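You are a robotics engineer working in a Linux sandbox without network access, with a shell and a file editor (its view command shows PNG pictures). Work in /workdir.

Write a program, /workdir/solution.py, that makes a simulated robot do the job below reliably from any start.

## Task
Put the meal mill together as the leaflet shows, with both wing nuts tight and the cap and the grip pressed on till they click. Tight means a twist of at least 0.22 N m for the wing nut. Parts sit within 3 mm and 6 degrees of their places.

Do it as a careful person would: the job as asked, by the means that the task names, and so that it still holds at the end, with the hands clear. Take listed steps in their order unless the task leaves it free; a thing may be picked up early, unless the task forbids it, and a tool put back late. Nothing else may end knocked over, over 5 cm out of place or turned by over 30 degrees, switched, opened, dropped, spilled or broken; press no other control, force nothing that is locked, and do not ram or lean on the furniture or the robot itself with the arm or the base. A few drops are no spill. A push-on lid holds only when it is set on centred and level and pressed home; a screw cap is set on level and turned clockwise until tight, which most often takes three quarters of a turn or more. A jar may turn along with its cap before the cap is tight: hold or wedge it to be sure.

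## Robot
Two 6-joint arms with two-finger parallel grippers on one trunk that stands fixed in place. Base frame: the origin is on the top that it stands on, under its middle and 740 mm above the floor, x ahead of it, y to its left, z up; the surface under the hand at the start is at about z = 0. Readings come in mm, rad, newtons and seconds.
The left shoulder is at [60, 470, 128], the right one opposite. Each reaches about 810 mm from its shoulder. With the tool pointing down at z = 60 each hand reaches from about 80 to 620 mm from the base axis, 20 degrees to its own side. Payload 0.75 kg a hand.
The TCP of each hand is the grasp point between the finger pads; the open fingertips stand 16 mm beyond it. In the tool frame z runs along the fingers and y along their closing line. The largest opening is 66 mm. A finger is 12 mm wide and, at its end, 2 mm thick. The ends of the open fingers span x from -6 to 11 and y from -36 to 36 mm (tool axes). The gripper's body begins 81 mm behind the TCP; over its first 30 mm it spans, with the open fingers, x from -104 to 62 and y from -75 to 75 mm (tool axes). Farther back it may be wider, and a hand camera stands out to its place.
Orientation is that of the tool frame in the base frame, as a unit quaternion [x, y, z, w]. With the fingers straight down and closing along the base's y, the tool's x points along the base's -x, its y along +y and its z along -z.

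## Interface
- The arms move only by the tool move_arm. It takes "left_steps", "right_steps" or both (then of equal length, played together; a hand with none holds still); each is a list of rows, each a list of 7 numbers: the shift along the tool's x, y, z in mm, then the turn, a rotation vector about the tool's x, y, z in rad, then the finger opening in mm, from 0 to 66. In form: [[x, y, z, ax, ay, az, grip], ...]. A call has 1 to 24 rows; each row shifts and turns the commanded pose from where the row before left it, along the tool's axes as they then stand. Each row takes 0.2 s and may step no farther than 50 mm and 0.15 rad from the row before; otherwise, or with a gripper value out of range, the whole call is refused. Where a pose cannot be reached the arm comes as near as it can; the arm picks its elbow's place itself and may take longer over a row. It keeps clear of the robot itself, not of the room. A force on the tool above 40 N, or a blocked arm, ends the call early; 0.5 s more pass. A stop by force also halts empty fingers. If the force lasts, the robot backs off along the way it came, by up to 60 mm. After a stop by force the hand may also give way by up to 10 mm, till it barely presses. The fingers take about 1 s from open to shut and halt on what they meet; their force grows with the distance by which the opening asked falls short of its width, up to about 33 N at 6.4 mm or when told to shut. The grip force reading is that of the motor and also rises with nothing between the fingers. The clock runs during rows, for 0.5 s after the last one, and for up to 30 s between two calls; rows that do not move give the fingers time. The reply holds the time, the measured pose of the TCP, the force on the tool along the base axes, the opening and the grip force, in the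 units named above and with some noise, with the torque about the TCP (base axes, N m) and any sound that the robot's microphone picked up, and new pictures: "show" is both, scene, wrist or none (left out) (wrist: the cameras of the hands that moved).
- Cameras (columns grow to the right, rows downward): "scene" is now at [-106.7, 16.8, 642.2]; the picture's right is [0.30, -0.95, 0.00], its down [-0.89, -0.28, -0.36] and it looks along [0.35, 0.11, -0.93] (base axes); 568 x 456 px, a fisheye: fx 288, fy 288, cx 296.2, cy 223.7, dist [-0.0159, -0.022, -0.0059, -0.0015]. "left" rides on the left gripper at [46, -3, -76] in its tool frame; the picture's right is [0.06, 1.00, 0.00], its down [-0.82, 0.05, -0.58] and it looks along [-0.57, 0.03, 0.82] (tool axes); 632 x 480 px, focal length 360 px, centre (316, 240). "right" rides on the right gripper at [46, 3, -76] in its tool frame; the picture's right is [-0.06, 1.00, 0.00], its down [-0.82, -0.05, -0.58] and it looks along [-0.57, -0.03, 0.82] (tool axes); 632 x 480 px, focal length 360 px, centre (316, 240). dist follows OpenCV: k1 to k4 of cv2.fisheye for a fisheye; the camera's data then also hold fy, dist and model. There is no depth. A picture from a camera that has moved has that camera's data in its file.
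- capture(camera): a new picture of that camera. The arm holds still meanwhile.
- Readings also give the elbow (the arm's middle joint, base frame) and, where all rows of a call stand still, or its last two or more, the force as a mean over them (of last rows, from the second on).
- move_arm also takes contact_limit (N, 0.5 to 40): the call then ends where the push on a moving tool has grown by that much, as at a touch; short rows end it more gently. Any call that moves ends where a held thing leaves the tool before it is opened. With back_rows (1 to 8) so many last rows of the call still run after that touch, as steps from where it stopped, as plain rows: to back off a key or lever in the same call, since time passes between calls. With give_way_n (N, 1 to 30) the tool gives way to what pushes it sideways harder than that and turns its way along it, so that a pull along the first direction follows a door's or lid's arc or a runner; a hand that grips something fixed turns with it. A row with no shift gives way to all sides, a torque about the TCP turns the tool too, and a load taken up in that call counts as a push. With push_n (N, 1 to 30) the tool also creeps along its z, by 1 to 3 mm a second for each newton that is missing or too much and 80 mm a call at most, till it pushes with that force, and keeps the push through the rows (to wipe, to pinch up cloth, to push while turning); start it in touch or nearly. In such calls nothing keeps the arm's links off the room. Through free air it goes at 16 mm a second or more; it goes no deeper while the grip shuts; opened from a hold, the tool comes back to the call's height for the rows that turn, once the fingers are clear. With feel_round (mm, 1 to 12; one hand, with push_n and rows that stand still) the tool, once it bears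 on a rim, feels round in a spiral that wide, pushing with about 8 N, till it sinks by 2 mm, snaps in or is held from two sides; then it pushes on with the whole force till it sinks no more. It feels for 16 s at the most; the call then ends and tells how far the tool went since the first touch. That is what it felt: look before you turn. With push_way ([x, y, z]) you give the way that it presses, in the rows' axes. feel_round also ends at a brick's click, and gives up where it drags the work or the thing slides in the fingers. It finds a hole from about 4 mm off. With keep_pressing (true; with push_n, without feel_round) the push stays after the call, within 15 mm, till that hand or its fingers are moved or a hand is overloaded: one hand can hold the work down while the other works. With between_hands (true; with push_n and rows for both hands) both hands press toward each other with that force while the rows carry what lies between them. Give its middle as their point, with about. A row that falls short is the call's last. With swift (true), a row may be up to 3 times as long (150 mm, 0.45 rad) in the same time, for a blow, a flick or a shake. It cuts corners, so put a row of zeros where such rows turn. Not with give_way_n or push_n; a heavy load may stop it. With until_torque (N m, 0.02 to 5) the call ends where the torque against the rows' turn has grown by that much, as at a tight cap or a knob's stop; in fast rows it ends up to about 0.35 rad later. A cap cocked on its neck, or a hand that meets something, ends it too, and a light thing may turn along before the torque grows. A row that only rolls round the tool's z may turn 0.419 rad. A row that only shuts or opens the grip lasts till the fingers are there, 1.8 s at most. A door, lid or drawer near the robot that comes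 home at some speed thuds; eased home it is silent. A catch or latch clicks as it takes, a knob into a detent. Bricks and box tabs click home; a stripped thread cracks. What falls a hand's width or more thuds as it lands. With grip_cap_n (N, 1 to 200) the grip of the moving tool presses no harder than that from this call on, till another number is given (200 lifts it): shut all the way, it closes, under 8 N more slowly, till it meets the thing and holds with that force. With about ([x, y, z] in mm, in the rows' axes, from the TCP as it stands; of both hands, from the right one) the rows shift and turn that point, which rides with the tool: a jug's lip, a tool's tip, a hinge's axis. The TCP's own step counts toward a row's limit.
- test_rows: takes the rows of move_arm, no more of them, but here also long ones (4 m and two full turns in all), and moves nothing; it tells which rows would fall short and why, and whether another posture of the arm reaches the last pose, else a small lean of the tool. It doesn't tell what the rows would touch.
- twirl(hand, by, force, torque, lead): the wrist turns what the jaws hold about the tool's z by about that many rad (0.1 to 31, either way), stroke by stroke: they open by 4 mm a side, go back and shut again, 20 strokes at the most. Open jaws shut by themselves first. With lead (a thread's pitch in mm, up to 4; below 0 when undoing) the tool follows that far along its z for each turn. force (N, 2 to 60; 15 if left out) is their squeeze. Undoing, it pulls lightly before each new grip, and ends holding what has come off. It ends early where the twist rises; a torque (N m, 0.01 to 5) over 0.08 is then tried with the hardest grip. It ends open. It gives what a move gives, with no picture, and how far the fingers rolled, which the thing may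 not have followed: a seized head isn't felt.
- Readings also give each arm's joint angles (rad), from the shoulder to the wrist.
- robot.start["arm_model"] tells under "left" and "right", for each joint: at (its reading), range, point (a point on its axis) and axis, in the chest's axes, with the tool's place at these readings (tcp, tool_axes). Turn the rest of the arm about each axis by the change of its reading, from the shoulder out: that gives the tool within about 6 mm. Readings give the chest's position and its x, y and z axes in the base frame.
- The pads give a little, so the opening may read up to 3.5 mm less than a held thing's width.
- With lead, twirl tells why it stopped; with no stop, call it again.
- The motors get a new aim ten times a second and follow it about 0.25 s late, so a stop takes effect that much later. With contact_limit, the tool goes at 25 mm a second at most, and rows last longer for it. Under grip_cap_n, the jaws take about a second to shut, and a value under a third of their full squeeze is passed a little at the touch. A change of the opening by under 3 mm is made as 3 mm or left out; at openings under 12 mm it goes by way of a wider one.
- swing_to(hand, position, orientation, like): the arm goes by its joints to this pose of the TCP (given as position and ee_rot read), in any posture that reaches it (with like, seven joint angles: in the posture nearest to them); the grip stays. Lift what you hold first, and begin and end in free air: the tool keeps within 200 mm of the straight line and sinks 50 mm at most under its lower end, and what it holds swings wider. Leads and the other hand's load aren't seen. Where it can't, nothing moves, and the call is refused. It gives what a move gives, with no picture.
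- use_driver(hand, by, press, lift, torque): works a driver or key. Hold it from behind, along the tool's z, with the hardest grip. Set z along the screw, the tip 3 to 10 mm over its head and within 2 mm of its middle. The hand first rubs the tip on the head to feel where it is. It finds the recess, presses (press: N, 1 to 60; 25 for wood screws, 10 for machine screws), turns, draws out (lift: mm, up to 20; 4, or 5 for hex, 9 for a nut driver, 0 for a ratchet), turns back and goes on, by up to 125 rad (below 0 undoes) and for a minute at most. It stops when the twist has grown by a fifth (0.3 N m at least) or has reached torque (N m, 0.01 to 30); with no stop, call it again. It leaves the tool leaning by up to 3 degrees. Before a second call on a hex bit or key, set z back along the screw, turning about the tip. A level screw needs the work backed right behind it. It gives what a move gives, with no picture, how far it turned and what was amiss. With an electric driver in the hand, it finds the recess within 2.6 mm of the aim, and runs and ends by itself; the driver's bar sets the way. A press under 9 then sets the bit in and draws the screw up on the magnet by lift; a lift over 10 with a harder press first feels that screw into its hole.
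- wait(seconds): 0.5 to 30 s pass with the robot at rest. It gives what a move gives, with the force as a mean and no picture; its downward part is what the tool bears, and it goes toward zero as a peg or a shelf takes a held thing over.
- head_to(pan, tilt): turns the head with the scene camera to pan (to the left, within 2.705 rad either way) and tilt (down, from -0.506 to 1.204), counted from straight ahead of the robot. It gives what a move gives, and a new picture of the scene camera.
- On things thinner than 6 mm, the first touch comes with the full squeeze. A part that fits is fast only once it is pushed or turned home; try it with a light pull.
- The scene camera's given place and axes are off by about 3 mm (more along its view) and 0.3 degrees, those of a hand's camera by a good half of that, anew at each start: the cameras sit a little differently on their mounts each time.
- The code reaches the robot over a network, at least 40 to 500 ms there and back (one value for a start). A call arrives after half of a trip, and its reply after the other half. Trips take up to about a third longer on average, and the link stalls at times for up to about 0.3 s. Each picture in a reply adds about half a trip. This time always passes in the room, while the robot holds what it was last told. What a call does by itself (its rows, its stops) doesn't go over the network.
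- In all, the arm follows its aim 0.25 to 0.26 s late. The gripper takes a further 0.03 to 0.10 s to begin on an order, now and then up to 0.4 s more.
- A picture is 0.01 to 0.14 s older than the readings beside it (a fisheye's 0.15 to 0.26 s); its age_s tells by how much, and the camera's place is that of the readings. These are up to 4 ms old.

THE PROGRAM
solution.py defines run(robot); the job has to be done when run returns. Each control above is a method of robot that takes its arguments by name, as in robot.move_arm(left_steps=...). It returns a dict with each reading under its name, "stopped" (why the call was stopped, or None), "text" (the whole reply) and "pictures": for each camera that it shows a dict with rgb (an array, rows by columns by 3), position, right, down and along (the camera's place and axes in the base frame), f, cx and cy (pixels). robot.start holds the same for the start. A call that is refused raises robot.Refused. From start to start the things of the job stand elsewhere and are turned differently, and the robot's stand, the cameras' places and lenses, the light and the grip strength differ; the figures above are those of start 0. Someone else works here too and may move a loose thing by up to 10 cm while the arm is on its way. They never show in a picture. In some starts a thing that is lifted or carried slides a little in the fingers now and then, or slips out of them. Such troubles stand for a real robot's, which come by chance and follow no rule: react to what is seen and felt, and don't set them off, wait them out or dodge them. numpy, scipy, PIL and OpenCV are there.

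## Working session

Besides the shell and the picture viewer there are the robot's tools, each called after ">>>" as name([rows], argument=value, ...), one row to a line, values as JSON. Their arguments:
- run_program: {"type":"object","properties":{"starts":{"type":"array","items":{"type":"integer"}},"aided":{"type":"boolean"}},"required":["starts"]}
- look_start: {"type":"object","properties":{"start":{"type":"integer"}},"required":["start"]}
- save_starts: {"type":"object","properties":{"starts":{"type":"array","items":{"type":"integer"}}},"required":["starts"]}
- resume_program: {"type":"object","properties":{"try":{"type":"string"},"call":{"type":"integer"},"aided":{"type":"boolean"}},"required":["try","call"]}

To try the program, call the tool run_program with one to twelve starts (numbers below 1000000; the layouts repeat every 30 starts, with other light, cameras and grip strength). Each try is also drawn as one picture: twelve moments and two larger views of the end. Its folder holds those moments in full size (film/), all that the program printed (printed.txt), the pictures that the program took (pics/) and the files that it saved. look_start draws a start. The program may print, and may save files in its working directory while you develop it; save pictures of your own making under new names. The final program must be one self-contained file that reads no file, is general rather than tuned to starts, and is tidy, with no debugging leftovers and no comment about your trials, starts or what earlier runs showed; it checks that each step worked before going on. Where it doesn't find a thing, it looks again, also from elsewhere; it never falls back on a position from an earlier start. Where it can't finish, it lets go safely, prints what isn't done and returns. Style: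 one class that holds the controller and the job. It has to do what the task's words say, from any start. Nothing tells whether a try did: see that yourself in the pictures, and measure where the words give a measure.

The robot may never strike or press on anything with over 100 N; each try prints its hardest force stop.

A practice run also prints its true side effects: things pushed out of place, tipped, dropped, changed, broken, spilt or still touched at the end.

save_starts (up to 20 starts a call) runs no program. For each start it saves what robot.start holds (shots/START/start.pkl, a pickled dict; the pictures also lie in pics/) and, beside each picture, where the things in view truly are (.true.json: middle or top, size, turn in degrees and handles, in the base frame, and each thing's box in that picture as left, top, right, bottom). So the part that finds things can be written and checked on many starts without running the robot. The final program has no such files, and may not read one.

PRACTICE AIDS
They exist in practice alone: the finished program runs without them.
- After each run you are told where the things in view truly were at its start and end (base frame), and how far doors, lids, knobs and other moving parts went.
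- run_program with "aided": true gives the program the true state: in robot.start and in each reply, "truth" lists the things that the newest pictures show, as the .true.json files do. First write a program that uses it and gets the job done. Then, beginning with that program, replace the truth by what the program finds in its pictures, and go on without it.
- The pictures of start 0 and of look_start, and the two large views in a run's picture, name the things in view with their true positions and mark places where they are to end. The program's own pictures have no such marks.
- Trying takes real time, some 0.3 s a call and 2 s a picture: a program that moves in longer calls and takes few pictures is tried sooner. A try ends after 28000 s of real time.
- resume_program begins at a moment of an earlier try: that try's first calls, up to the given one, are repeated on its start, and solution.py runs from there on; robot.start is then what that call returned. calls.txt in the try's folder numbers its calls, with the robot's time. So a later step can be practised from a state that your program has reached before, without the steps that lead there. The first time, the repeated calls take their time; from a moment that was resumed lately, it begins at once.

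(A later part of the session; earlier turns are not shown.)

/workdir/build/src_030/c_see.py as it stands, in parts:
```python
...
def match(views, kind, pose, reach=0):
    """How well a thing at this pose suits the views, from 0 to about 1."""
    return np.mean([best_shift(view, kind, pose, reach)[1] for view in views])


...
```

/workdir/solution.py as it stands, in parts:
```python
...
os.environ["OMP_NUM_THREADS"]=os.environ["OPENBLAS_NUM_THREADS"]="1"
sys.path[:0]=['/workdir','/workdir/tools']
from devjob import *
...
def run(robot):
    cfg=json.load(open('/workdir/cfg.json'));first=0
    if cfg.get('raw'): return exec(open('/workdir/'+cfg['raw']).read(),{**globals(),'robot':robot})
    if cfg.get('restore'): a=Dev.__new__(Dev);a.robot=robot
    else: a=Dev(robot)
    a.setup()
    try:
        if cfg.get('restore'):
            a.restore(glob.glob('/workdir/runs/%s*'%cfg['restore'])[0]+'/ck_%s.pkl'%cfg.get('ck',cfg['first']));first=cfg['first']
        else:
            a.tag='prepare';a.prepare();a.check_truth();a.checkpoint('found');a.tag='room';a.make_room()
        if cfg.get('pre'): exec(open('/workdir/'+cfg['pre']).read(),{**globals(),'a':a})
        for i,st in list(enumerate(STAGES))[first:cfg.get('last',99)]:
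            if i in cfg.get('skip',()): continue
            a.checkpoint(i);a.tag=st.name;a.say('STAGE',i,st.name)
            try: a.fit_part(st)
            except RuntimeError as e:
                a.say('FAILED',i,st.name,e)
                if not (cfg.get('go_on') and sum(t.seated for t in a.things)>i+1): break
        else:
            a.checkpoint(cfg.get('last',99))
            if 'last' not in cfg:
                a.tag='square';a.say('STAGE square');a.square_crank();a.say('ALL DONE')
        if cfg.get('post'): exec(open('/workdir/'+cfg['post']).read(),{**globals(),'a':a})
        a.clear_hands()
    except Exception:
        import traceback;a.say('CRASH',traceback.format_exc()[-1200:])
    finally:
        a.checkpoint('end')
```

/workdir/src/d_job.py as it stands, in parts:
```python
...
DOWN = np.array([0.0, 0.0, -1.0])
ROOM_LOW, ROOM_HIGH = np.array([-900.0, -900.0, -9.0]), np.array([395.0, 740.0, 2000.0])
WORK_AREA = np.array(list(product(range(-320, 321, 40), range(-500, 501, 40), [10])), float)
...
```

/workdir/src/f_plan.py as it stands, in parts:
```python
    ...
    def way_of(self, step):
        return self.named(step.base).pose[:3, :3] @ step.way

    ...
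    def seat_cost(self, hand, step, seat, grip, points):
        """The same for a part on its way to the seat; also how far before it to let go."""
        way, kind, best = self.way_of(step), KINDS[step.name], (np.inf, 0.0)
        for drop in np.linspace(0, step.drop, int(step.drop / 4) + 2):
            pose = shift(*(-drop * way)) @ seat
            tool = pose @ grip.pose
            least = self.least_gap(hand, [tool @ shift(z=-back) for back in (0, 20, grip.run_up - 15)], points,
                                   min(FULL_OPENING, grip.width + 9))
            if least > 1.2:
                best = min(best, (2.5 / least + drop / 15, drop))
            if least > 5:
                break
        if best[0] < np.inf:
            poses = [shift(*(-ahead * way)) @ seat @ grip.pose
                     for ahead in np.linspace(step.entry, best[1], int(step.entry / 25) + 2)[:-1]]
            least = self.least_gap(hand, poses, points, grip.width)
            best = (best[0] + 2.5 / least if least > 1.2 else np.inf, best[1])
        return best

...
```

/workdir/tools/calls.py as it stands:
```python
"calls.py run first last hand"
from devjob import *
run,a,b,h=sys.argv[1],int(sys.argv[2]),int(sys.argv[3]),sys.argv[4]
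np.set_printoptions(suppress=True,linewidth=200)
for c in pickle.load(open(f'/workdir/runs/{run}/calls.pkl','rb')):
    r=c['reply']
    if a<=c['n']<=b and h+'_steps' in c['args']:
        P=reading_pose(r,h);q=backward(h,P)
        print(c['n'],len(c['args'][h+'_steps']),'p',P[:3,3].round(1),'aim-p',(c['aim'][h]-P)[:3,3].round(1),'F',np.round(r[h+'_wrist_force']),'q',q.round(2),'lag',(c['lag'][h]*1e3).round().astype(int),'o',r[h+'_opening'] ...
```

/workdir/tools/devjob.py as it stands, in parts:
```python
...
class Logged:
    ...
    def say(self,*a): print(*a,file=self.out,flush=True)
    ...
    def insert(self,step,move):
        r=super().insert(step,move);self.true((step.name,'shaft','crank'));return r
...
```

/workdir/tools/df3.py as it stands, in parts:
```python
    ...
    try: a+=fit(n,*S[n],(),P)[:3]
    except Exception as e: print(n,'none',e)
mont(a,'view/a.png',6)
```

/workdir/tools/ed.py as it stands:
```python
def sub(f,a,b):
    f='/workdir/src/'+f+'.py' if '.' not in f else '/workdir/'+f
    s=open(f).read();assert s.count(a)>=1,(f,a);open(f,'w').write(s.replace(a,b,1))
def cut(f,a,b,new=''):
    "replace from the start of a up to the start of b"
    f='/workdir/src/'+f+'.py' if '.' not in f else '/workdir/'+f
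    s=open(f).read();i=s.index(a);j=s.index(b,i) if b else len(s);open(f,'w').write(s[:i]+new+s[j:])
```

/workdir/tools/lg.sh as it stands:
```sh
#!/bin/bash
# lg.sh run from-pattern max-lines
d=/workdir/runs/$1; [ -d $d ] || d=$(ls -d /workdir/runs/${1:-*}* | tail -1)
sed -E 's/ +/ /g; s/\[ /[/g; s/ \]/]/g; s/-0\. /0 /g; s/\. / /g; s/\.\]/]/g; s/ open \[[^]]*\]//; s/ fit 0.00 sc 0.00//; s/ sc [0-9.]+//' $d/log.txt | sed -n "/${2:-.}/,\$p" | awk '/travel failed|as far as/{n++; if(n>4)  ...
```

```bash
cd /workdir; cat > tools/build.py <<'E'
"build.py [out]: one file from src/, without the logging lines; then static checks"
import glob,re,sys,ast,symtable,builtins
src=''.join(open(f).read() for f in sorted(glob.glob('/workdir/src/[a-z]_*.py')))
src=''.join(l for l in src.splitlines(True) if not re.match(r'\s*self\.(report|peek)\(',l) and not l.rstrip().endswith('# dev'))
out=sys.argv[1] if len(sys.argv)>1 else '/workdir/build/solution.py'
open(out,'w').write(src)
tree=ast.parse(src);top=symtable.symtable(src,'s','exec')
names={s.get_name() for s in top.get_symbols() if s.is_assigned() or s.is_imported() or s.is_namespace()}|set(dir(builtins))
used=set()
def walk(t):
    for s in t.get_symbols():
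        if s.is_global() and s.is_referenced():
            used.add(s.get_name())
            if s.get_name() not in names: print('UNDEFINED',t.get_name(),s.get_name())
    for c in t.get_children(): walk(c)
walk(top)
print('unused globals',sorted(names-used-set(dir(builtins))))
cls=[n for n in tree.body if isinstance(n,ast.ClassDef)][0]
meth={n.name:n for n in cls.body if isinstance(n,ast.FunctionDef)}
funcs={n.name:n for n in tree.body if isinstance(n,ast.FunctionDef)}
A=[n for n in ast.walk(cls) if isinstance(n,ast.Attribute) and isinstance(n.value,ast.Name) and n.value.id=='self']
stored={n.attr for n in A if isinstance(n.ctx,ast.Store)};loaded={n.attr for n in A if isinstance(n.ctx,ast.Load)}
print('no such attribute',loaded-stored-set(meth),'never used',(stored|set(meth))-loaded)
for c in ast.walk(tree):
    if isinstance(c,ast.Call):
        f=c.func;d=None
        if isinstance(f,ast.Attribute) and isinstance(f.value,ast.Name) and f.value.id=='self' and f.attr in meth: d=meth[f.attr];off=0 if d.decorator_list else 1
        elif isinstance(f,ast.Name) and f.id in funcs: d=funcs[f.id];off=0
        if d and not any(isinstance(a,ast.Starred) for a in c.args):
            P=[a.arg for a in d.args.args][off:];n=len(c.args);kw=[k.arg for k in c.keywords]
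            need=[p for p in P[n:len(P)-len(d.args.defaults)] if p not in kw]
            if need or (n>len(P) and not d.args.vararg) or (not d.args.kwarg and any(k and k not in P[n:] for k in kw)): print('BAD CALL line',c.lineno,d.name)
for f in [*meth.values(),*funcs.values()]:
    N=[n for n in ast.walk(f) if isinstance(n,ast.Name)]
    u=({n.id for n in N if isinstance(n.ctx,ast.Store)}|{a.arg for a in f.args.args})-{n.id for n in N if isinstance(n.ctx,ast.Load)}-{'_','self'}
    if u: print('unused in',f.name,u)
print('lines',src.count('\n'),'long',[i+1 for i,l in enumerate(src.split('\n')) if len(l)>120])
E
python tools/build.py
```

```text
unused globals ['ROOM_LOW', 'run']
no such attribute set() never used {'run', 'misfit', '__init__'}
BAD CALL line 384 lathe
BAD CALL line 407 lathe
BAD CALL line 411 lathe
BAD CALL line 435 lathe
BAD CALL line 386 lathe
BAD CALL line 388 lathe
unused in seat_cost {'kind'}
unused in aim_at {'miss'}
lines 2389 long [392, 401, 537, 899, 924, 982, 1339, 1581, 1592, 2247, 2383]
```

```bash
cd /workdir; python - <<'E'
import sys;sys.path.insert(0,'/workdir/tools')
from ed import *
sub('solution.py',"""            except RuntimeError as e:
                a.say('FAILED',i,st.name,e)
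""","""            except Exception as e:
                import traceback;a.say('FAILED',i,st.name,e if type(e) is RuntimeError else 'CRASH '+traceback.format_exc()[-1200:])
""")
sub('f_plan',"way, kind, best = self.way_of(step), KINDS[step.name], (np.inf, 0.0)","way, best = self.way_of(step), (np.inf, 0.0)")
sub('d_job',"ROOM_LOW, ROOM_HIGH = np.array([-900.0, -900.0, -9.0]), np.array([395.0, 740.0, 2000.0])","ROOM_HIGH = np.array([395.0, 740.0, 2000.0])")
E
cp -r src build/src_031
```

```text
(no output)
```

>>> run_program(starts=[0,6,8,13,19,24], aided=true)

```text
start 0: the program ran to its end; ended at 5628 s after 2085 calls; force stops 1, the hardest at 40 N; side effects: none; picture: runs/031_start0/film.png
truly, at the start (base frame, mm): meal pan middle [182.0, -166.0, 17.0], turned -11.0 degrees; mill shaft middle [110.0, 101.0, 104.0], turned -65.0 degrees; cone burr middle [290.0, -228.0, 17.0], turned 63.0 degrees; ring burr middle [52.0, -144.0, 14.0], turned -121.0 degrees; feed worm middle [246.0, -434.0, 16.0], turned 166.0 degrees; hopper middle [395.0, 190.0, 33.0], turned -90.0 degrees; spacer middle [325.0, 68.0, 10.0], turned 69.0 degrees; spacer middle [267.0, 361.0, 22.0], turned 140.0 degrees; bridge middle [547.0, -212.0, 17.0], turned -71.0 degrees; bush middle [209.0, 371.0, 23.0], turned -16.0 degrees; setting ring middle [350.0, -308.0, 7.0], turned -178.0 degrees; crank middle [522.0, -38.0, 23.0], turned 129.0 degrees; wing nut middle [158.0, 282.0, 8.0], turned -94.0 degrees; wing nut middle [356.0, 435.0, 8.0], turned 10.0 degrees; crank grip middle [335.0, 342.0, 15.0], turned -82.0 degrees; shaft cap middle [152.0, -295.0, 10.0], turned 66.0 degrees
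truly, at the end (base frame, mm): meal pan middle [321.0, -31.0, 25.0], turned -89.0 degrees; mill shaft middle [340.0, -30.0, 150.0], turned -99.0 degrees; ring burr middle [340.0, -30.0, 94.0], turned 89.0 degrees; feed worm middle [340.0, -31.0, 130.0], turned 81.0 degrees; hopper middle [340.0, -30.0, 133.0], turned -91.0 degrees; spacer middle [339.0, -104.0, 178.0], turned 66.0 degrees; spacer middle [340.0, 44.0, 174.0], turned -179.0 degrees; bridge middle [339.0, -30.0, 191.0], turned -90.0 degrees; bush middle [340.0, -31.0, 197.0], turned 149.0 degrees; setting ring middle [340.0, -30.0, 215.0], turned -161.0 degrees; crank middle [522.0, -38.0, 23.0], turned 129.0 degrees; wing nut middle [340.0, -104.0, 208.0], turned 110.0 degrees; wing nut middle [340.0, 44.0, 204.0], turned 16.0 degrees; crank grip middle [335.0, 342.0, 15.0], turned -82.0 degrees; shaft cap middle [152.0, -295.0, 10.0], turned 66.0 degrees; peg board middle [245.0, 326.0, 10.0], turned -94.0 degrees
the cone burr has slipped out of the right hand

start 6: the program ran to its end; ended at 794 s after 303 calls; force stops 0; side effects: none; picture: runs/031_start6/film.png
truly, at the start (base frame, mm): meal pan middle [485.0, 2.0, 17.0], turned 89.0 degrees; mill shaft middle [165.0, 141.0, 104.0], turned -100.0 degrees; cone burr middle [147.0, -264.0, 17.0], turned 27.0 degrees; ring burr middle [223.0, -451.0, 14.0], turned -164.0 degrees; feed worm middle [155.0, -96.0, 16.0], turned 154.0 degrees; hopper middle [343.0, 144.0, 33.0], turned 98.0 degrees; spacer middle [362.0, 12.0, 10.0], turned 158.0 degrees; spacer middle [86.0, 39.0, 10.0], turned 99.0 degrees; bridge middle [278.0, -278.0, 17.0], turned -128.0 degrees; bush middle [247.0, 373.0, 11.0], turned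 -97.0 degrees; setting ring middle [375.0, -536.0, 7.0], turned 102.0 degrees; crank middle [561.0, -246.0, 23.0], turned -31.0 degrees; wing nut middle [136.0, 338.0, 8.0], turned -68.0 degrees; wing nut middle [296.0, 337.0, 8.0], turned -74.0 degrees; crank grip middle [365.0, 298.0, 15.0], turned 41.0 degrees; shaft cap middle [539.0, -173.0, 10.0], turned 71.0 degrees
truly, at the end (base frame, mm): meal pan middle [271.0, -80.0, 25.0], turned -89.0 degrees; mill shaft middle [59.0, 30.0, 6.0], turned 3.0 degrees; cone burr middle [147.0, -264.0, 17.0], turned 27.0 degrees; ring burr middle [223.0, -451.0, 14.0], turned -164.0 degrees; feed worm middle [407.0, -219.0, 16.0], turned 150.0 degrees; hopper middle [343.0, 144.0, 33.0], turned 98.0 degrees; spacer middle [362.0, 12.0, 10.0], turned 158.0 degrees; spacer middle [45.0, 30.0, 10.0], turned 62.0 degrees; bridge middle [278.0, -278.0, 17.0], turned -128.0 degrees; bush middle [247.0, 373.0, 11.0], turned -97.0 degrees; setting ring middle [375.0, -536.0, 7.0], turned 102.0 degrees; crank middle [561.0, -246.0, 23.0], turned -31.0 degrees; wing nut middle [136.0, 338.0, 8.0], turned -68.0 degrees; wing nut middle [296.0, 337.0, 8.0], turned -74.0 degrees; crank grip middle [365.0, 298.0, 15.0], turned 41.0 degrees; bridge rest middle [278.0, -278.0, 6.0], turned -128.0 degrees

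start 8: the program ran to its end; ended at 3150 s after 1473 calls; force stops 0; side effects: none; picture: runs/031_start8/film.png
truly, at the start (base frame, mm): meal pan middle [183.0, -186.0, 17.0], turned 170.0 degrees; mill shaft middle [117.0, -1.0, 104.0], turned -100.0 degrees; cone burr middle [253.0, -457.0, 17.0], turned 110.0 degrees; ring burr middle [392.0, -542.0, 14.0], turned -140.0 degrees; feed worm middle [228.0, -290.0, 16.0], turned -133.0 degrees; hopper middle [421.0, 54.0, 33.0], turned 91.0 degrees; spacer middle [166.0, 297.0, 10.0], turned 34.0 degrees; spacer middle [457.0, 260.0, 10.0], turned -16.0 degrees; bridge middle [346.0, -347.0, 17.0], turned -116.0 degrees; bush middle [228.0, 301.0, 11.0], turned 75.0 degrees; setting ring middle [70.0, -265.0, 7.0], turned 120.0 degrees; crank middle [529.0, -280.0, 23.0], turned -103.0 degrees; wing nut middle [452.0, 181.0, 8.0], turned 10.0 degrees; wing nut middle [162.0, 71.0, 10.0], turned -140.0 degrees; crank grip middle [337.0, 215.0, 15.0], turned -54.0 degrees; shaft cap middle [239.0, -393.0, 10.0], turned 81.0 degrees
truly, at the end (base frame, mm): meal pan middle [321.0, -128.0, 25.0], turned -90.0 degrees; mill shaft middle [340.0, -130.0, 150.0], turned 175.0 degrees; ring burr middle [341.0, -130.0, 94.0], turned -90.0 degrees; feed worm middle [340.0, -130.0, 130.0], turned 83.0 degrees; hopper middle [340.0, -130.0, 133.0], turned 90.0 degrees; bridge middle [340.0, -130.0, 191.0], turned 90.0 degrees; bush middle [340.0, -130.0, 197.0], turned -50.0 degrees; setting ring middle [70.0, -265.0, 7.0], turned 120.0 degrees; crank middle [529.0, -280.0, 23.0], turned -103.0 degrees; wing nut middle [340.0, -56.0, 204.0], turned 21.0 degrees; wing nut middle [420.0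, 91.0, 8.0], turned -60.0 degrees; crank grip middle [337.0, 215.0, 15.0], turned -54.0 degrees; shaft cap middle [239.0, -393.0, 10.0], turned 81.0 degrees; bridge rest middle [346.0, -347.0, 6.0], turned -116.0 degrees

start 13: the program ran to its end; ended at 3930 s after 1544 calls; force stops 0; side effects: none; picture: runs/031_start13/film.png
truly, at the start (base frame, mm): meal pan middle [221.0, -137.0, 17.0], turned 151.0 degrees; mill shaft middle [255.0, 280.0, 104.0], turned -68.0 degrees; cone burr middle [444.0, 59.0, 17.0], turned 110.0 degrees; ring burr middle [89.0, -261.0, 14.0], turned -173.0 degrees; feed worm middle [187.0, -368.0, 16.0], turned -160.0 degrees; hopper middle [419.0, 265.0, 33.0], turned -100.0 degrees; spacer middle [162.0, 387.0, 10.0], turned 41.0 degrees; spacer middle [166.0, 255.0, 10.0], turned 75.0 degrees; bridge middle [522.0, -163.0, 17.0], turned -53.0 degrees; bush middle [532.0, 52.0, 11.0], turned -67.0 degrees; setting ring middle [450.0, -321.0, 7.0], turned 50.0 degrees; crank middle [329.0, -138.0, 23.0], turned -88.0 degrees; wing nut middle [455.0, 488.0, 8.0], turned 13.0 degrees; wing nut middle [273.0, 83.0, 16.0], turned -63.0 degrees; crank grip middle [386.0, 480.0, 15.0], turned -90.0 degrees; shaft cap middle [303.0, -290.0, 10.0], turned 49.0 degrees
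truly, at the end (base frame, mm): meal pan middle [322.0, 72.0, 25.0], turned -90.0 degrees; mill shaft middle [340.0, 70.0, 150.0], turned 92.0 degrees; ring burr middle [340.0, 70.0, 94.0], turned -89.0 degrees; feed worm middle [340.0, 70.0, 130.0], turned 91.0 degrees; hopper middle [340.0, 70.0, 133.0], turned -90.0 degrees; spacer middle [340.0, -4.0, 177.0], turned -66.0 degrees; spacer middle [340.0, 144.0, 174.0], turned 112.0 degrees; bridge middle [339.0, 70.0, 191.0], turned 90.0 degrees; bush middle [340.0, 70.0, 196.0], turned -82.0 degrees; setting ring middle [340.0, 70.0, 215.0], turned 95.0 degrees; crank middle [329.0, -138.0, 23.0], turned -88.0 degrees; wing nut middle [340.0, 144.0, 204.0], turned 107.0 degrees; wing nut middle [340.0, -4.0, 208.0], turned 66.0 degrees; crank grip middle [386.0, 480.0, 15.0], turned -90.0 degrees; shaft cap middle [303.0, -290.0, 10.0], turned 49.0 degrees; peg board middle [255.0, 400.0, 10.0], turned -90.0 degrees

start 19: the program ran to its end; ended at 3660 s after 1592 calls; force stops 0; side effects: none; picture: runs/031_start19/film.png
truly, at the start (base frame, mm): meal pan middle [215.0, -222.0, 17.0], turned -179.0 degrees; mill shaft middle [165.0, -8.0, 104.0], turned -83.0 degrees; cone burr middle [216.0, -467.0, 17.0], turned -167.0 degrees; ring burr middle [311.0, -400.0, 14.0], turned -111.0 degrees; feed worm middle [393.0, -243.0, 16.0], turned 101.0 degrees; hopper middle [382.0, 68.0, 33.0], turned 92.0 degrees; spacer middle [112.0, 202.0, 10.0], turned -132.0 degrees; bridge middle [521.0, -257.0, 17.0], turned -102.0 degrees; bush middle [420.0, -101.0, 11.0], turned 127.0 degrees; setting ring middle [514.0, -385.0, 7.0], turned 110.0 degrees; crank middle [310.0, -543.0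, 23.0], turned -58.0 degrees; wing nut middle [124.0, 277.0, 8.0], turned -79.0 degrees; wing nut middle [352.0, 268.0, 8.0], turned -112.0 degrees; crank grip middle [450.0, 207.0, 15.0], turned 11.0 degrees; shaft cap middle [204.0, -323.0, 10.0], turned 52.0 degrees; bridge rest middle [521.0, -257.0, 6.0], turned -102.0 degrees
truly, at the end (base frame, mm): meal pan middle [322.0, -128.0, 25.0], turned -90.0 degrees; mill shaft middle [340.0, -129.0, 150.0], turned 93.0 degrees; ring burr middle [340.0, -130.0, 94.0], turned -89.0 degrees; feed worm middle [340.0, -129.0, 130.0], turned 3.0 degrees; hopper middle [339.0, -130.0, 133.0], turned 91.0 degrees; bridge middle [340.0, -129.0, 191.0], turned -90.0 degrees; bush middle [340.0, -129.0, 197.0], turned 81.0 degrees; setting ring middle [514.0, -385.0, 7.0], turned 110.0 degrees; crank middle [310.0, -543.0, 23.0], turned -58.0 degrees; wing nut middle [101.0, -231.0, 8.0], turned -90.0 degrees; wing nut middle [340.0, -56.0, 204.0], turned 56.0 degrees; crank grip middle [450.0, 207.0, 15.0], turned 11.0 degrees; shaft cap middle [204.0, -323.0, 10.0], turned 52.0 degrees; peg board middle [172.0, 195.0, 10.0], turned -98.0 degrees

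start 24: the program ran to its end; ended at 3668 s after 1754 calls; force stops 1, the hardest at 42 N; side effects: none; picture: runs/031_start24/film.png
truly, at the start (base frame, mm): meal pan middle [327.0, -305.0, 17.0], turned -8.0 degrees; mill shaft middle [249.0, 188.0, 104.0], turned -100.0 degrees; cone burr middle [150.0, -55.0, 17.0], turned 57.0 degrees; ring burr middle [467.0, -443.0, 14.0], turned -173.0 degrees; feed worm middle [91.0, -150.0, 16.0], turned -32.0 degrees; hopper middle [399.0, 227.0, 33.0], turned -89.0 degrees; spacer middle [282.0, 227.0, 8.0], turned -165.0 degrees; spacer middle [152.0, 286.0, 10.0], turned 36.0 degrees; bridge middle [411.0, -252.0, 17.0], turned -93.0 degrees; bush middle [514.0, -6.0, 11.0], turned -111.0 degrees; setting ring middle [255.0, -176.0, 7.0], turned 65.0 degrees; crank middle [482.0, -76.0, 23.0], turned 12.0 degrees; wing nut middle [270.0, 402.0, 8.0], turned -60.0 degrees; wing nut middle [145.0, 150.0, 8.0], turned 3.0 degrees; crank grip middle [448.0, 82.0, 15.0], turned -67.0 degrees; shaft cap middle [550.0, -266.0, 10.0], turned -171.0 degrees
truly, at the end (base frame, mm): meal pan middle [313.0, -32.0, 25.0], turned -89.0 degrees; mill shaft middle [340.0, -30.0, 150.0], turned 69.0 degrees; ring burr middle [340.0, -30.0, 94.0], turned 91.0 degrees; feed worm middle [340.0, -30.0, 130.0], turned -25.0 degrees; hopper middle [340.0, -31.0, 132.0], turned 90.0 degrees; spacer middle [282.0, 227.0, 8.0], turned -165.0 degrees; spacer middle [340.0, 44.0, 175.0], turned -142.0 degrees; bridge middle [411.0, -252.0, 17.0], turned -93.0 degrees; bush middle [514.0, -6.0, 11.0], turned -111.0 degrees; setting ring middle [255.0, -176.0, 7.0], turned 65.0 degrees; crank middle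 [482.0, -76.0, 23.0], turned 12.0 degrees; wing nut middle [270.0, 402.0, 8.0], turned -60.0 degrees; wing nut middle [145.0, 150.0, 8.0], turned 3.0 degrees; crank grip middle [448.0, 82.0, 15.0], turned -67.0 degrees; shaft cap middle [550.0, -266.0, 10.0], turned -171.0 degrees; peg board middle [258.0, 304.0, 10.0], turned -99.0 degrees
the cone burr has slipped out of the right hand
```

```bash
cd /workdir; for s in 0 6 8 13 19 24; do echo "== $s"; grep -E "STAGE|FAILED|CRASH|RECOVER|recovered|PUT AWAY|SEARCH|tight|heard" runs/031_start$s/log.txt | cut -c1-110 | tr '\n' ';' | sed 's/STAGE //g; s/  */ /g' | cut -c1-1500; echo; tail -1 runs/031_start$s/log.txt; done
```

```text
== 0
0 pan;1 shaft;2 cone burr; [172 move_arm] stopped in row 13 (right hand): the held thing left the tool; the commanded pose is now the ; RECOVER cone burr; SEARCH cone burr False; recovered True;3 worm;4 ring burr;5 hopper;6 spacer; PUT AWAY;7 spacer; PUT AWAY;8 bridge;9 bush;10 wing nut; tight False; tight False; tight False;FAILED 10 wing nut the wing nut does not get tight;11 wing nut; tight True;12 setting ring;13 crank;FAILED 13 crank the crank does not go into its place;

CHECKPOINT end call 2085 real 6393 (robot 5952) clock 5628
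== 6
0 pan; SEARCH pan False;1 shaft; SEARCH shaft False;FAILED 1 shaft the shaft does not go into its place;

CHECKPOINT end call 303 real 915 (robot 726) clock 794
== 8
0 pan;1 shaft;2 cone burr; SEARCH cone burr False;3 worm;4 ring burr;5 hopper;6 spacer; PUT AWAY;7 spacer;8 bridge;9 bush;10 wing nut; tight False; tight True;11 wing nut;FAILED 11 wing nut the wing nut does not go into its place;

CHECKPOINT end call 1473 real 3738 (robot 3351) clock 3150
== 13
0 pan;1 shaft;2 cone burr; PUT AWAY;3 worm;4 ring burr;5 hopper;6 spacer;7 spacer;8 bridge;9 bush;10 wing nut; tight True;11 wing nut; tight False; tight False; tight False;FAILED 11 wing nut the wing nut does not get tight;12 setting ring;13 crank;FAILED 13 crank the crank does not go into its place;

CHECKPOINT end call 1544 real 4697 (robot 4379) clock 3930
== 19
0 pan;1 shaft;2 cone burr;3 worm;4 ring burr;5 hopper;6 spacer;7 spacer;8 bridge;9 bush;10 wing nut; tight False; tight True;11 wing nut;FAILED 11 wing nut the wing nut does not go into its place;

CHECKPOINT end call 1589 real 4351 (robot 4040) clock 3660
== 24
 SEARCH spacer False; SEARCH spacer False;0 pan;1 shaft;2 cone burr; [234 move_arm] stopped in row 9 (right hand): the held thing left the tool; the commanded pose is now the m; RECOVER cone burr; SEARCH cone burr False; SEARCH cone burr True; recovered True; PUT AWAY; PUT AWAY; PUT AWAY; PUT AWAY; PUT AWAY; PUT AWAY; PUT AWAY; PUT AWAY; PUT AWAY; PUT AWAY;3 worm;4 ring burr;5 hopper;6 spacer;7 spacer; SEARCH spacer False; SEARCH spacer True; SEARCH spacer False; SEARCH spacer True;FAILED 7 spacer the spacer is not to be found;

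CHECKPOINT end call 1754 real 4458 (robot 4025) clock 3668
```

```bash
cd /workdir; W=150 tools/lg.sh 031_start0 "STAGE 6" 400 | grep -v -E "settled|pre-grasp| grasp|views|hold moved" | awk '/STAGE 10/{exit} {print}' | head -90
```

```text
STAGE 6 spacer
 458 inspect spacer d=[-0.9 0.4 -0] r=[0 0 2] fit 0.69 [456, 458]
 plan spacer left pitch -12 final True moves 1 drop 0 to [0 0 0] 0.4s
 466 in hand d=[0.1 0.2 -0.8] r=[0.1 -0.1 0.1] fit 0.67 [466]
 477 sighted d=[0.4 -0.6 1.2] r=[1.1 0.5 0.1] fit 0.63 [471, 474, 477]
 490 gate 43/0 short 0.6 d=[0.1 7 -42.9] r=[22 -2 0.7] fit 0.63 
 498 sighted d=[-2.5 7.8 5.8] r=[21.6 -2.2 0.7] fit 0.32 [492, 495, 498]
 507 sighted d=[-0.9 -1 0.1] r=[-0.3 0.1 -0.7] fit 0.41 [502, 504, 507]
 517 sighted d=[-0.6 0.3 0.4] r=[0.8 0 -0.3] fit 0.38 [512, 514, 517]
 525 gate 43/0 short 40.6 d=[0.7 -2.9 -2.9] r=[-0.8 -0.4 -0.2] fit 0.69 
 529 gate 43/1 short 40.7 d=[0.1 -1.6 -2.8] r=[-0.8 -0.5 0.1] fit 0.67 
 536 sighted d=[-0.5 -0.9 2.3] r=[-1.2 -0.1 -0.1] fit 0.38 [531, 533, 536]
 543 sighted d=[0.2 -1.8 3.3] r=[-1.6 -0.8 -0.3] fit 0.30 [538, 540, 543]
 552 sighted d=[-0.9 0.9 2.2] r=[2.6 0.7 -0.3] fit 0.36 [547, 549, 552]
 558 gate 43/0 short 39.6 d=[0.2 -2.3 -3.9] r=[-0.7 -0.1 -0.1] fit 0.67 
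 561 gate 43/1 short 39.5 d=[0.4 -1.1 -4] r=[-0.4 -0.1 0.2] fit 0.65 
 568 sighted d=[-1 0.1 3.5] r=[-0.8 0.4 0.3] fit 0.33 [563, 565, 568]
 576 sighted d=[0.6 0.3 2.5] r=[0.6 -0.7 -0.3] fit 0.31 [570, 573, 576]
 583 sighted d=[-1.9 -0.1 -2.3] r=[1.2 0.5 0.1] fit 0.35 [578, 580, 583]
 592 gate 43/0 short 39.9 d=[-0.3 -2.4 -3.6] r=[-0.7 -0.2 -0.1] fit 0.66 
 596 gate 43/1 short 39.8 d=[-0.4 -2.2 -3.7] r=[-0.7 -0.3 -0.1] fit 0.68 
 TRUE mill shaft [340 -30 150] y-99 t0 ; spacer [338 44 242] y-23 t0
 PUT AWAY
 604 set down d=[-0.4 -1.8 -0.9] r=[-0.4 -0.3 -0.1] fit 0.65 [602]
 [606 move_arm] None left hand out of reach, approached as far as the arm can: row 1 (row 1: the arm would meet the other arm; short by 6.0 mm and 0.0
 613 inspect spacer d=[1.8 7.9 -0] r=[0 0 91.5] fit 0.70 [611, 613]
 plan spacer left pitch 12 final True moves 1 drop 0 to [0 0 0] 0.3s
 622 in hand d=[-0.3 -0.5 -0.5] r=[-1.3 0.6 0.1] fit 0.89 [622]
 632 sighted d=[-0.1 0.1 2] r=[0.4 0.3 -0.3] fit 0.67 [627, 629, 632]
 642 gate 43/0 short -0.3 d=[-0.5 -0.6 -43.8] r=[0.1 -0.3 -0.2] fit 0.67 
 648 let go d=[-0.1 -0.2 -1.6] r=[-0.5 -0.3 1.2] fit 0.68 [645, 648]
 TRUE mill shaft [340 -30 150] y-99 t0 ; spacer [340 44 175] y-179 t0
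CHECKPOINT 7 call 648 real 2038 (robot 1801) clock 1617
STAGE 7 spacer
 654 inspect spacer d=[0 1.4 -0.1] r=[0 0 0.1] fit 0.71 [652, 654]
 plan spacer left pitch -43 final True moves 1 drop 0 to [0 0 0] 0.9s
 662 in hand d=[-0.1 -0.5 -0.2] r=[0.2 0.2 0] fit 0.77 [662]
 672 sighted d=[-0.9 -1.6 -0.7] r=[0.4 -0.4 0.4] fit 0.64 [668, 670, 672]
 682 gate 43/0 short 1.3 d=[6.7 -5.7 -42.2] r=[-12.4 -20.3 -0.2] fit 0.70 
 688 sighted d=[-0.9 0.3 9.9] r=[-1.1 0.3 1.7] fit 0.73 [684, 686, 688]
 694 gate 43/0 short 44.7 d=[-0.9 0.2 1.2] r=[-0.3 -0.1 0.2] fit 0.65 
 698 gate 43/1 short 40.3 d=[-1.1 0.9 -3.2] r=[-0.4 -0.2 -0] fit 0.65 
 704 sighted d=[-2.1 1 5.8] r=[-0.3 0 0] fit 0.70 [700, 702, 704]
 711 gate 43/0 short 41.0 d=[-0.1 -0.4 -2.5] r=[-0.6 -0.6 -0.1] fit 0.68 
 715 gate 43/1 short 40.8 d=[0.4 -0.1 -2.7] r=[-0.6 -0.6 -0.2] fit 0.66 
 722 sighted d=[-0.1 0.2 0.2] r=[-0.4 -0.7 -0.3] fit 0.58 [717, 719, 722]
 727 gate 43/0 short 39.8 d=[-0.1 -0.2 -3.7] r=[-0.5 -0.3 -0] fit 0.66 
 731 gate 43/1 short 40.4 d=[-0.8 -0.5 -3.1] r=[-0.5 -0.5 -0.1] fit 0.69 
 TRUE mill shaft [340 -30 150] y-99 t0 ; spacer [339 -104 249] y139 t0 ; spacer [340 44 175] y-179 t0
 PUT AWAY
 739 set down d=[-0.5 -1.4 -0.4] r=[-0.2 -0.1 0.1] fit 0.76 [737]
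 747 inspect spacer d=[-0.8 -1.2 -0.1] r=[0 0 167.2] fit 0.76 [744, 747]
 plan spacer right pitch 24 final True moves 1 drop 2 to [0 0 0] 0.5s
 758 in hand d=[-0.6 1.5 0.5] r=[0.7 0.2 -0.1] fit 0.70 [758]
 767 sighted d=[1.9 -0.1 6.9] r=[0.5 0 -0] fit 0.65 [763, 765, 767]
 778 gate 43/0 short 1.4 d=[0.5 0.3 -40.1] r=[0.3 0 -0.4] fit 0.72 
 783 let go d=[-1 -0.4 -1.3] r=[0.2 -0.1 -0.7] fit 0.73 [781, 783]
 TRUE mill shaft [340 -30 150] y-99 t0 ; spacer [340 -104 175] y66 t0 ; spacer [340 44 175] y-179 t0
CHECKPOINT 8 call 783 real 2378 (robot 2117) clock 1924
STAGE 8 bridge
 791 inspect bridge d=[0.3 -0.4 -0.8] r=[0 0 0.1] fit 0.68 [788, 791]
 plan bridge right pitch -24 final True moves 1 drop 0 to [0 0 0] 0.1s
 799 in hand d=[-0.2 0.7 -1.4] r=[1.3 0.4 0] fit 0.74 [799]
 806 sighted d=[-0.5 0.5 4.3] r=[-1.4 1.4 0.3] fit 0.76 [803, 806]
 814 gate 63/0 short -4.3 d=[1 -0.3 -13.3] r=[-0.2 0.5 -0] fit 0.86 
 821 gate 23/0 short 6.5 d=[0.8 -0.6 -17] r=[1.2 -0.3 -0.2] fit 0.84 
 828 gate 23/1 short 0.9 d=[0.1 -0.7 -22.6] r=[0.6 0.3 -0.3] fit 0.86 
 833 let go d=[-1 -0.5 -1.7] r=[0 0.1 -0] fit 0.87 [831, 833]
 TRUE mill shaft [340 -30 150] y-99 t0 ; bridge [339 -31 190] y-90 t0
CHECKPOINT 9 call 833 real 2497 (robot 2226) clock 2036
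STAGE 9 bush
 840 inspect bush d=[-1.1 0.3 -0.1] r=[0 0 2.9] fit 0.88 [837, 840]
 plan bush left pitch -44 final True moves 1 drop 2 to [0 0 0] 0.6s
 849 in hand d=[-0.2 1.2 -0.3] r=[0.3 0.3 -0.1] fit 0.64 [849]
 859 sighted d=[-1 1.8 -2.2] r=[1.3 1.4 -2.9] fit 0.74 [854, 856, 859]
 866 gate 63/0 short 0.7 d=[-2 -1.2 -8.3] r=[-0.3 0.1 -0.4] fit 0.88 
 872 gate 33/0 short 1.6 d=[-0.5 -0.4 -7.4] r=[-0.1 -0.3 -0.4] fit 0.95 
 876 gate 10/0 short 9.3 d=[-1.6 -1.2 1.2] r=[-0.4 -0.3 -0.5] fit 0.96 
 880 gate 10/1 short 5.3 d=[-0.2 -2.9 -2.7] r=[-0.9 -0.1 -0.2] fit 0.95 
 887 sighted d=[0.1 -0.5 5] r=[-2.5 -1.4 2.3] fit 0.75 [882, 884, 887]
 896 gate 10/0 short 0.1 d=[1.1 0.4 -7.9] r=[-0.1 0.2 0.3] fit 0.91 
 902 let go d=[0.5 -0.2 -2.2] r=[-1.3 -0.1 1] fit 0.83 [899, 902]
 TRUE mill shaft [340 -30 150] y-99 t0 ; bush [340 -30 196] y147 t0
CHECKPOINT 10 call 902 real 2710 (robot 2421) clock 2196
```

```bash
cd /workdir; W=170 tools/lg.sh 031_start0 "STAGE 10" 600 | grep -v -E "settled|pre-grasp| grasp|views|hold moved" | sed 's/d=\[-\?0 -\?0 -\?0\] r=\[-\?0 -\?0 -\?0\] fit 0...//' | head -90
```

```text
STAGE 10 wing nut
 908 inspect wing nut d=[0.7 0.8 -0.1] r=[0 0 -3.1] fit 0.76 [906, 908]
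 plan wing nut left pitch 50 final True moves 1 drop 0 to [0 0 0] 0.2s
 916 in hand d=[0 1.1 -2] r=[-0.1 0.2 -0.6] fit 0.86 [916]
 927 sighted d=[-0.2 -1.4 3.1] r=[-1.9 -0.2 -0.3] fit 0.49 [921, 924, 927]
 936 sighted d=[-1.2 3.5 0.1] r=[1.8 1.1 0.8] fit 0.54 [930, 933, 936]
 944 gate 5/0 short 4.0 d=[-0.6 -1.4 -1.5] r=[-0.6 0 -0.4] fit 0.70 
 947 gate 5/1 short 0.2 d=[-0.4 -0.9 -5.3] r=[0 0.3 -0.3] fit 0.65 
 953 let go d=[-0.4 0 -2.2] r=[0 0.1 -0.5] fit 0.73 [950, 953]
 TRUE mill shaft [340 -30 150] y-99 t0 ; wing nut [340 44 213] y-16 t0
 960 over lean 4 miss 0.7 d=[0.5 0.6 0.1] r=[0 0 0.2] [957]
 961 wings d=[-0.3 0 -0.3] r=[-0.1 0.1 0] fit 0.80 [961]
 966 stroke -0.70..2.70 twist 0.12 []  
 TRUE wing nut [340 44 212] y-165 t0
 969 wings d=[0.3 1.3 -0.7] r=[-0.1 -0.1 3.7] fit 0.85 [969]
 975 stroke -1.24..2.70 twist 0.13 []  
 TRUE wing nut [340 44 212] y16 t0
 978 wings d=[0.1 1.3 -0.7] r=[0 0 4.6] fit 0.79 [978]
 [983 move_arm] stopped in row 9 (left hand): the held thing left the tool; the commanded pose is now the measured one 
 1008 stroke -1.26..2.69 twist 0.10 [0.09 0.09 0.12 0.09 0.11 0.1 0.1 0.12 0.07 0.11 0.1 0.12 0.12 0.11 0.08 0.1 0.12 0.11 0.05 0.11 0.09 0.11 0.09 0.07] d=[0 0 0] r=[0 0
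 TRUE wing nut [340 44 211] y-167 t0
 1011 wings d=[0.2 1.3 -0.9] r=[0.1 -0.1 2.3] fit 0.83 [1011]
 1017 stroke -1.22..2.70 twist 0.13 [0.09 0.09 0.12 0.09 0.11 0.1 0.1 0.12 0.07 0.11 0.1 0.12 0.12 0.11 0.08 0.1 0.12 0.11 0.05 0.11 0.09 0.11 0.09 0.07] d=[0 0 0] r=[0 0
 TRUE wing nut [340 44 211] y13 t0
 1020 wings d=[0.3 1.3 -0.9] r=[-0.1 -0.1 2.7] fit 0.80 [1020]
 1026 stroke -1.22..2.70 twist 0.12 [0.09 0.09 0.12 0.09 0.11 0.1 0.1 0.12 0.07 0.11 0.1 0.12 0.12 0.11 0.08 0.1 0.12 0.11 0.05 0.11 0.09 0.11 0.09 0.07] d=[0 0 -0] r=[0 
 TRUE wing nut [340 44 210] y-166 t0
 1029 wings d=[0.1 1.2 -1.1] r=[-0.1 -0.1 3.9] fit 0.83 [1029]
 1035 stroke -1.23..2.71 twist 0.09 [0.09 0.09 0.12 0.09 0.11 0.1 0.1 0.12 0.07 0.11 0.1 0.12 0.12 0.11 0.08 0.1 0.12 0.11 0.05 0.11 0.09 0.11 0.09 0.07] d=[0 0 0] r=[0 0
 TRUE wing nut [340 44 210] y99 t0
 1038 wings d=[0.3 1 -0.6] r=[0.2 -0.1 88.6] fit 0.82 [1038]
 1045 stroke -2.71..2.70 twist 0.08 [0.09 0.09 0.12 0.09 0.11 0.1 0.1 0.12 0.07 0.11 0.1 0.12 0.12 0.11 0.08 0.1 0.12 0.11 0.05 0.11 0.09 0.11 0.09 0.07] d=[0 0 0] r=[0 0
 TRUE wing nut [340 44 209] y-18 t0
 1048 wings d=[0.3 1.1 0.1] r=[0.4 -0.1 150.8] fit 0.78 [1048]
 1053 stroke -0.67..2.70 twist 0.08 [0.09 0.09 0.12 0.09 0.11 0.1 0.1 0.12 0.07 0.11 0.1 0.12 0.12 0.11 0.08 0.1 0.12 0.11 0.05 0.11 0.09 0.11 0.09 0.07] d=[0 0 -0] r=[0 
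 TRUE wing nut [340 44 209] y-26 t0
 1056 wings d=[0.2 1.1 0.1] r=[0.4 0 142.4] fit 0.77 [1056]
 1060 stroke -0.52..2.70 twist 0.04 [0.09 0.09 0.12 0.09 0.11 0.1 0.1 0.12 0.07 0.11 0.1 0.12 0.12 0.11 0.08 0.1 0.12 0.11 0.05 0.11 0.09 0.11 0.09 0.07] d=[0 0 0] r=[0 0
 TRUE wing nut [340 44 209] y-88 t0
 1063 wings d=[0.1 1 0.6] r=[0.1 -0.2 80.8] fit 0.84 [1063]
 1070 stroke -2.58..2.70 twist 0.07 [0.09 0.09 0.12 0.09 0.11 0.1 0.1 0.12 0.07 0.11 0.1 0.12 0.12 0.11 0.08 0.1 0.12 0.11 0.05 0.11 0.09 0.11 0.09 0.07] d=[0 0 0] r=[0 0
 TRUE wing nut [340 44 209] y-165 t0
 1073 wings d=[0.3 1.5 0.9] r=[0.1 0 4.3] fit 0.77 [1073]
 1079 stroke -1.25..2.70 twist 0.05 [0.09 0.09 0.12 0.09 0.11 0.1 0.1 0.12 0.07 0.11 0.1 0.12 0.12 0.11 0.08 0.1 0.12 0.11 0.05 0.11 0.09 0.11 0.09 0.07] d=[0 0 -0] r=[0 
 TRUE wing nut [340 44 209] y-172 t0
 1082 wings d=[0.1 1.3 0.9] r=[0.7 0.1 177] fit 0.72 [1082]
 1088 stroke -1.12..2.70 twist 0.07 [0.09 0.09 0.12 0.09 0.11 0.1 0.1 0.12 0.07 0.11 0.1 0.12 0.12 0.11 0.08 0.1 0.12 0.11 0.05 0.11 0.09 0.11 0.09 0.07] d=[0 0 -0] r=[0 
 TRUE wing nut [340 44 208] y78 t0
 1091 wings d=[0.3 1.1 0.8] r=[0.2 0 67.4] fit 0.83 [1091]
 1098 stroke -2.34..2.71 twist 0.10 [0.09 0.09 0.12 0.09 0.11 0.1 0.1 0.12 0.07 0.11 0.1 0.12 0.12 0.11 0.08 0.1 0.12 0.11 0.05 0.11 0.09 0.11 0.09 0.07] d=[0 0 -0] r=[0 
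 TRUE wing nut [340 44 208] y26 t0
 1101 wings d=[0 1.2 0.6] r=[0.2 0.1 15.7] fit 0.78 [1101]
 1107 stroke -1.44..2.70 twist 0.06 [0.09 0.09 0.12 0.09 0.11 0.1 0.1 0.12 0.07 0.11 0.1 0.12 0.12 0.11 0.08 0.1 0.12 0.11 0.05 0.11 0.09 0.11 0.09 0.07] d=[0 0 0] r=[0 0
 TRUE wing nut [340 44 208] y10 t0
 1110 wings d=[0.3 1.2 1.1] r=[0.1 0.1 -1.4] fit 0.76 [1110]
 1116 stroke -1.15..2.70 twist 0.08 [0.09 0.09 0.12 0.09 0.11 0.1 0.1 0.12 0.07 0.11 0.1 0.12 0.12 0.11 0.08 0.1 0.12 0.11 0.05 0.11 0.09 0.11 0.09 0.07] d=[0 0 -0] r=[0 
 TRUE wing nut [340 44 208] y10 t0
 1119 wings d=[0.2 1.2 0.6] r=[-0.1 0 -1.2] fit 0.74 [1119]
 1125 stroke -1.15..2.69 twist 0.08 [0.09 0.09 0.12 0.09 0.11 0.1 0.1 0.12 0.07 0.11 0.1 0.12 0.12 0.11 0.08 0.1 0.12 0.11 0.05 0.11 0.09 0.11 0.09 0.07] d=[0 0 -0] r=[0 
 TRUE wing nut [340 44 208] y4 t0
 1128 wings d=[0.4 1.3 0.8] r=[0.6 0.1 173.1] fit 0.79 [1128]
 1134 stroke -1.06..2.70 twist 0.05 [0.09 0.09 0.12 0.09 0.11 0.1 0.1 0.12 0.07 0.11 0.1 0.12 0.12 0.11 0.08 0.1 0.12 0.11 0.05 0.11 0.09 0.11 0.09 0.07] d=[0 0 -0] r=[0 
 TRUE wing nut [340 44 208] y2 t0
 1137 wings d=[0 1.2 0.9] r=[0.6 0.1 170.7] fit 0.80 [1137]
 1143 stroke -1.01..2.70 twist 0.07 [0.09 0.09 0.12 0.09 0.11 0.1 0.1 0.12 0.07 0.11 0.1 0.12 0.12 0.11 0.08 0.1 0.12 0.11 0.05 0.11 0.09 0.11 0.09 0.07] d=[0 0 -0] r=[0 
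 TRUE wing nut [340 44 208] y-1 t0
 1146 wings d=[0.2 1.1 0.8] r=[0.7 0.2 168] fit 0.85 [1146]
 1152 stroke -0.97..2.70 twist 0.04 [0.09 0.09 0.12 0.09 0.11 0.1 0.1 0.12 0.07 0.11 0.1 0.12 0.12 0.11 0.08 0.1 0.12 0.11 0.05 0.11 0.09 0.11 0.09 0.07] d=[0 0 0] r=[0 0
 TRUE wing nut [340 44 208] y-8 t0
 1155 wings d=[0.1 1.2 0.8] r=[0.5 0.1 161.9] fit 0.82 [1155]
 1160 stroke -0.86..2.69 twist 0.04 [0.09 0.09 0.12 0.09 0.11 0.1 0.1 0.12 0.07 0.11 0.1 0.12 0.12 0.11 0.08 0.1 0.12 0.11 0.05 0.11 0.09 0.11 0.09 0.07] d=[0 0 -0] r=[0 
 TRUE wing nut [340 44 208] y-11 t0
 1163 wings d=[0.3 1.1 0.7] r=[0.5 0.4 158.9] fit 0.77 [1163]
 1168 stroke -0.81..2.70 twist 0.08 [0.09 0.09 0.12 0.09 0.11 0.1 0.1 0.12 0.07 0.11 0.1 0.12 0.12 0.11 0.08 0.1 0.12 0.11 0.05 0.11 0.09 0.11 0.09 0.07] d=[0 0 -0] r=[0 
 TRUE wing nut [340 44 208] y-19 t0
 1171 wings d=[0.3 1.2 0.8] r=[0.3 0.3 150.1] fit 0.78 [1171]
 1175 stroke -0.65..2.70 twist 0.11 [0.09 0.09 0.12 0.09 0.11 0.1 0.1 0.12 0.07 0.11 0.1 0.12 0.12 0.11 0.08 0.1 0.12 0.11 0.05 0.11 0.09 0.11 0.09 0.07] d=[0 0 -0] r=[0 
 TRUE wing nut [340 44 208] y-81 t0
 1180 nut 1.4 over its bottom  [1180]
 TRUE wing nut [340 44 208] y-81 t0
 tight False
 1189 over lean 2 miss 0.5 d=[-0.3 0.3 1] r=[0.1 0 0.1] [1183]
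 1190 wings d=[0.2 0 0] r=[0 -0.1 -0.2] fit 0.84 [1190]
 1196 stroke -2.71..2.70 twist 0.10 []  
 TRUE wing nut [340 44 207] y18 t0
 1199 wings d=[0.2 1.1 -0.4] r=[-0.1 0 6.9] fit 0.77 [1199]
 1205 stroke -1.30..2.69 twist 0.09 []  
 TRUE wing nut [340 44 206] y-161 t0
 1208 wings d=[0.3 1 -0.4] r=[-0.1 -0.1 7.9] fit 0.79 [1208]
 [1214 move_arm] stopped in row 2 (left hand): the force on the tool passed its limit at 40 N (the readings are from after the stop); the commanded pose is now the measur
```

```bash
cd /workdir; export OMP_NUM_THREADS=1 OPENBLAS_NUM_THREADS=1; PYTHONPATH=tools python tools/calls.py 031_start0 959 1020 left | awk 'NR<24 || NR>42' | cut -c1-170;  PYTHONPATH=tools python tools/calls.py 031_start0 1205 1225 left | cut -c1-170
```

```text
Traceback (most recent call last):
  File "/workdir/tools/calls.py", line 2, in <module>
    from devjob import *
  File "/workdir/tools/devjob.py", line 1, in <module>
    from dev import *
  File "/workdir/tools/dev.py", line 6, in <module>
    exec(compile(SOURCE,'full.py','exec'))
    ~~~~^^^^^^^^^^^^^^^^^^^^^^^^^^^^^^^^^^
  File "full.py", line 12, in <module>
    import cv2
ModuleNotFoundError: No module named 'cv2'
Traceback (most recent call last):
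  File "/workdir/tools/calls.py", line 2, in <module>
    from devjob import *
  File "/workdir/tools/devjob.py", line 1, in <module>
    from dev import *
  File "/workdir/tools/dev.py", line 6, in <module>
    exec(compile(SOURCE,'full.py','exec'))
    ~~~~^^^^^^^^^^^^^^^^^^^^^^^^^^^^^^^^^^
  File "full.py", line 12, in <module>
    import cv2
ModuleNotFoundError: No module named 'cv2'
```

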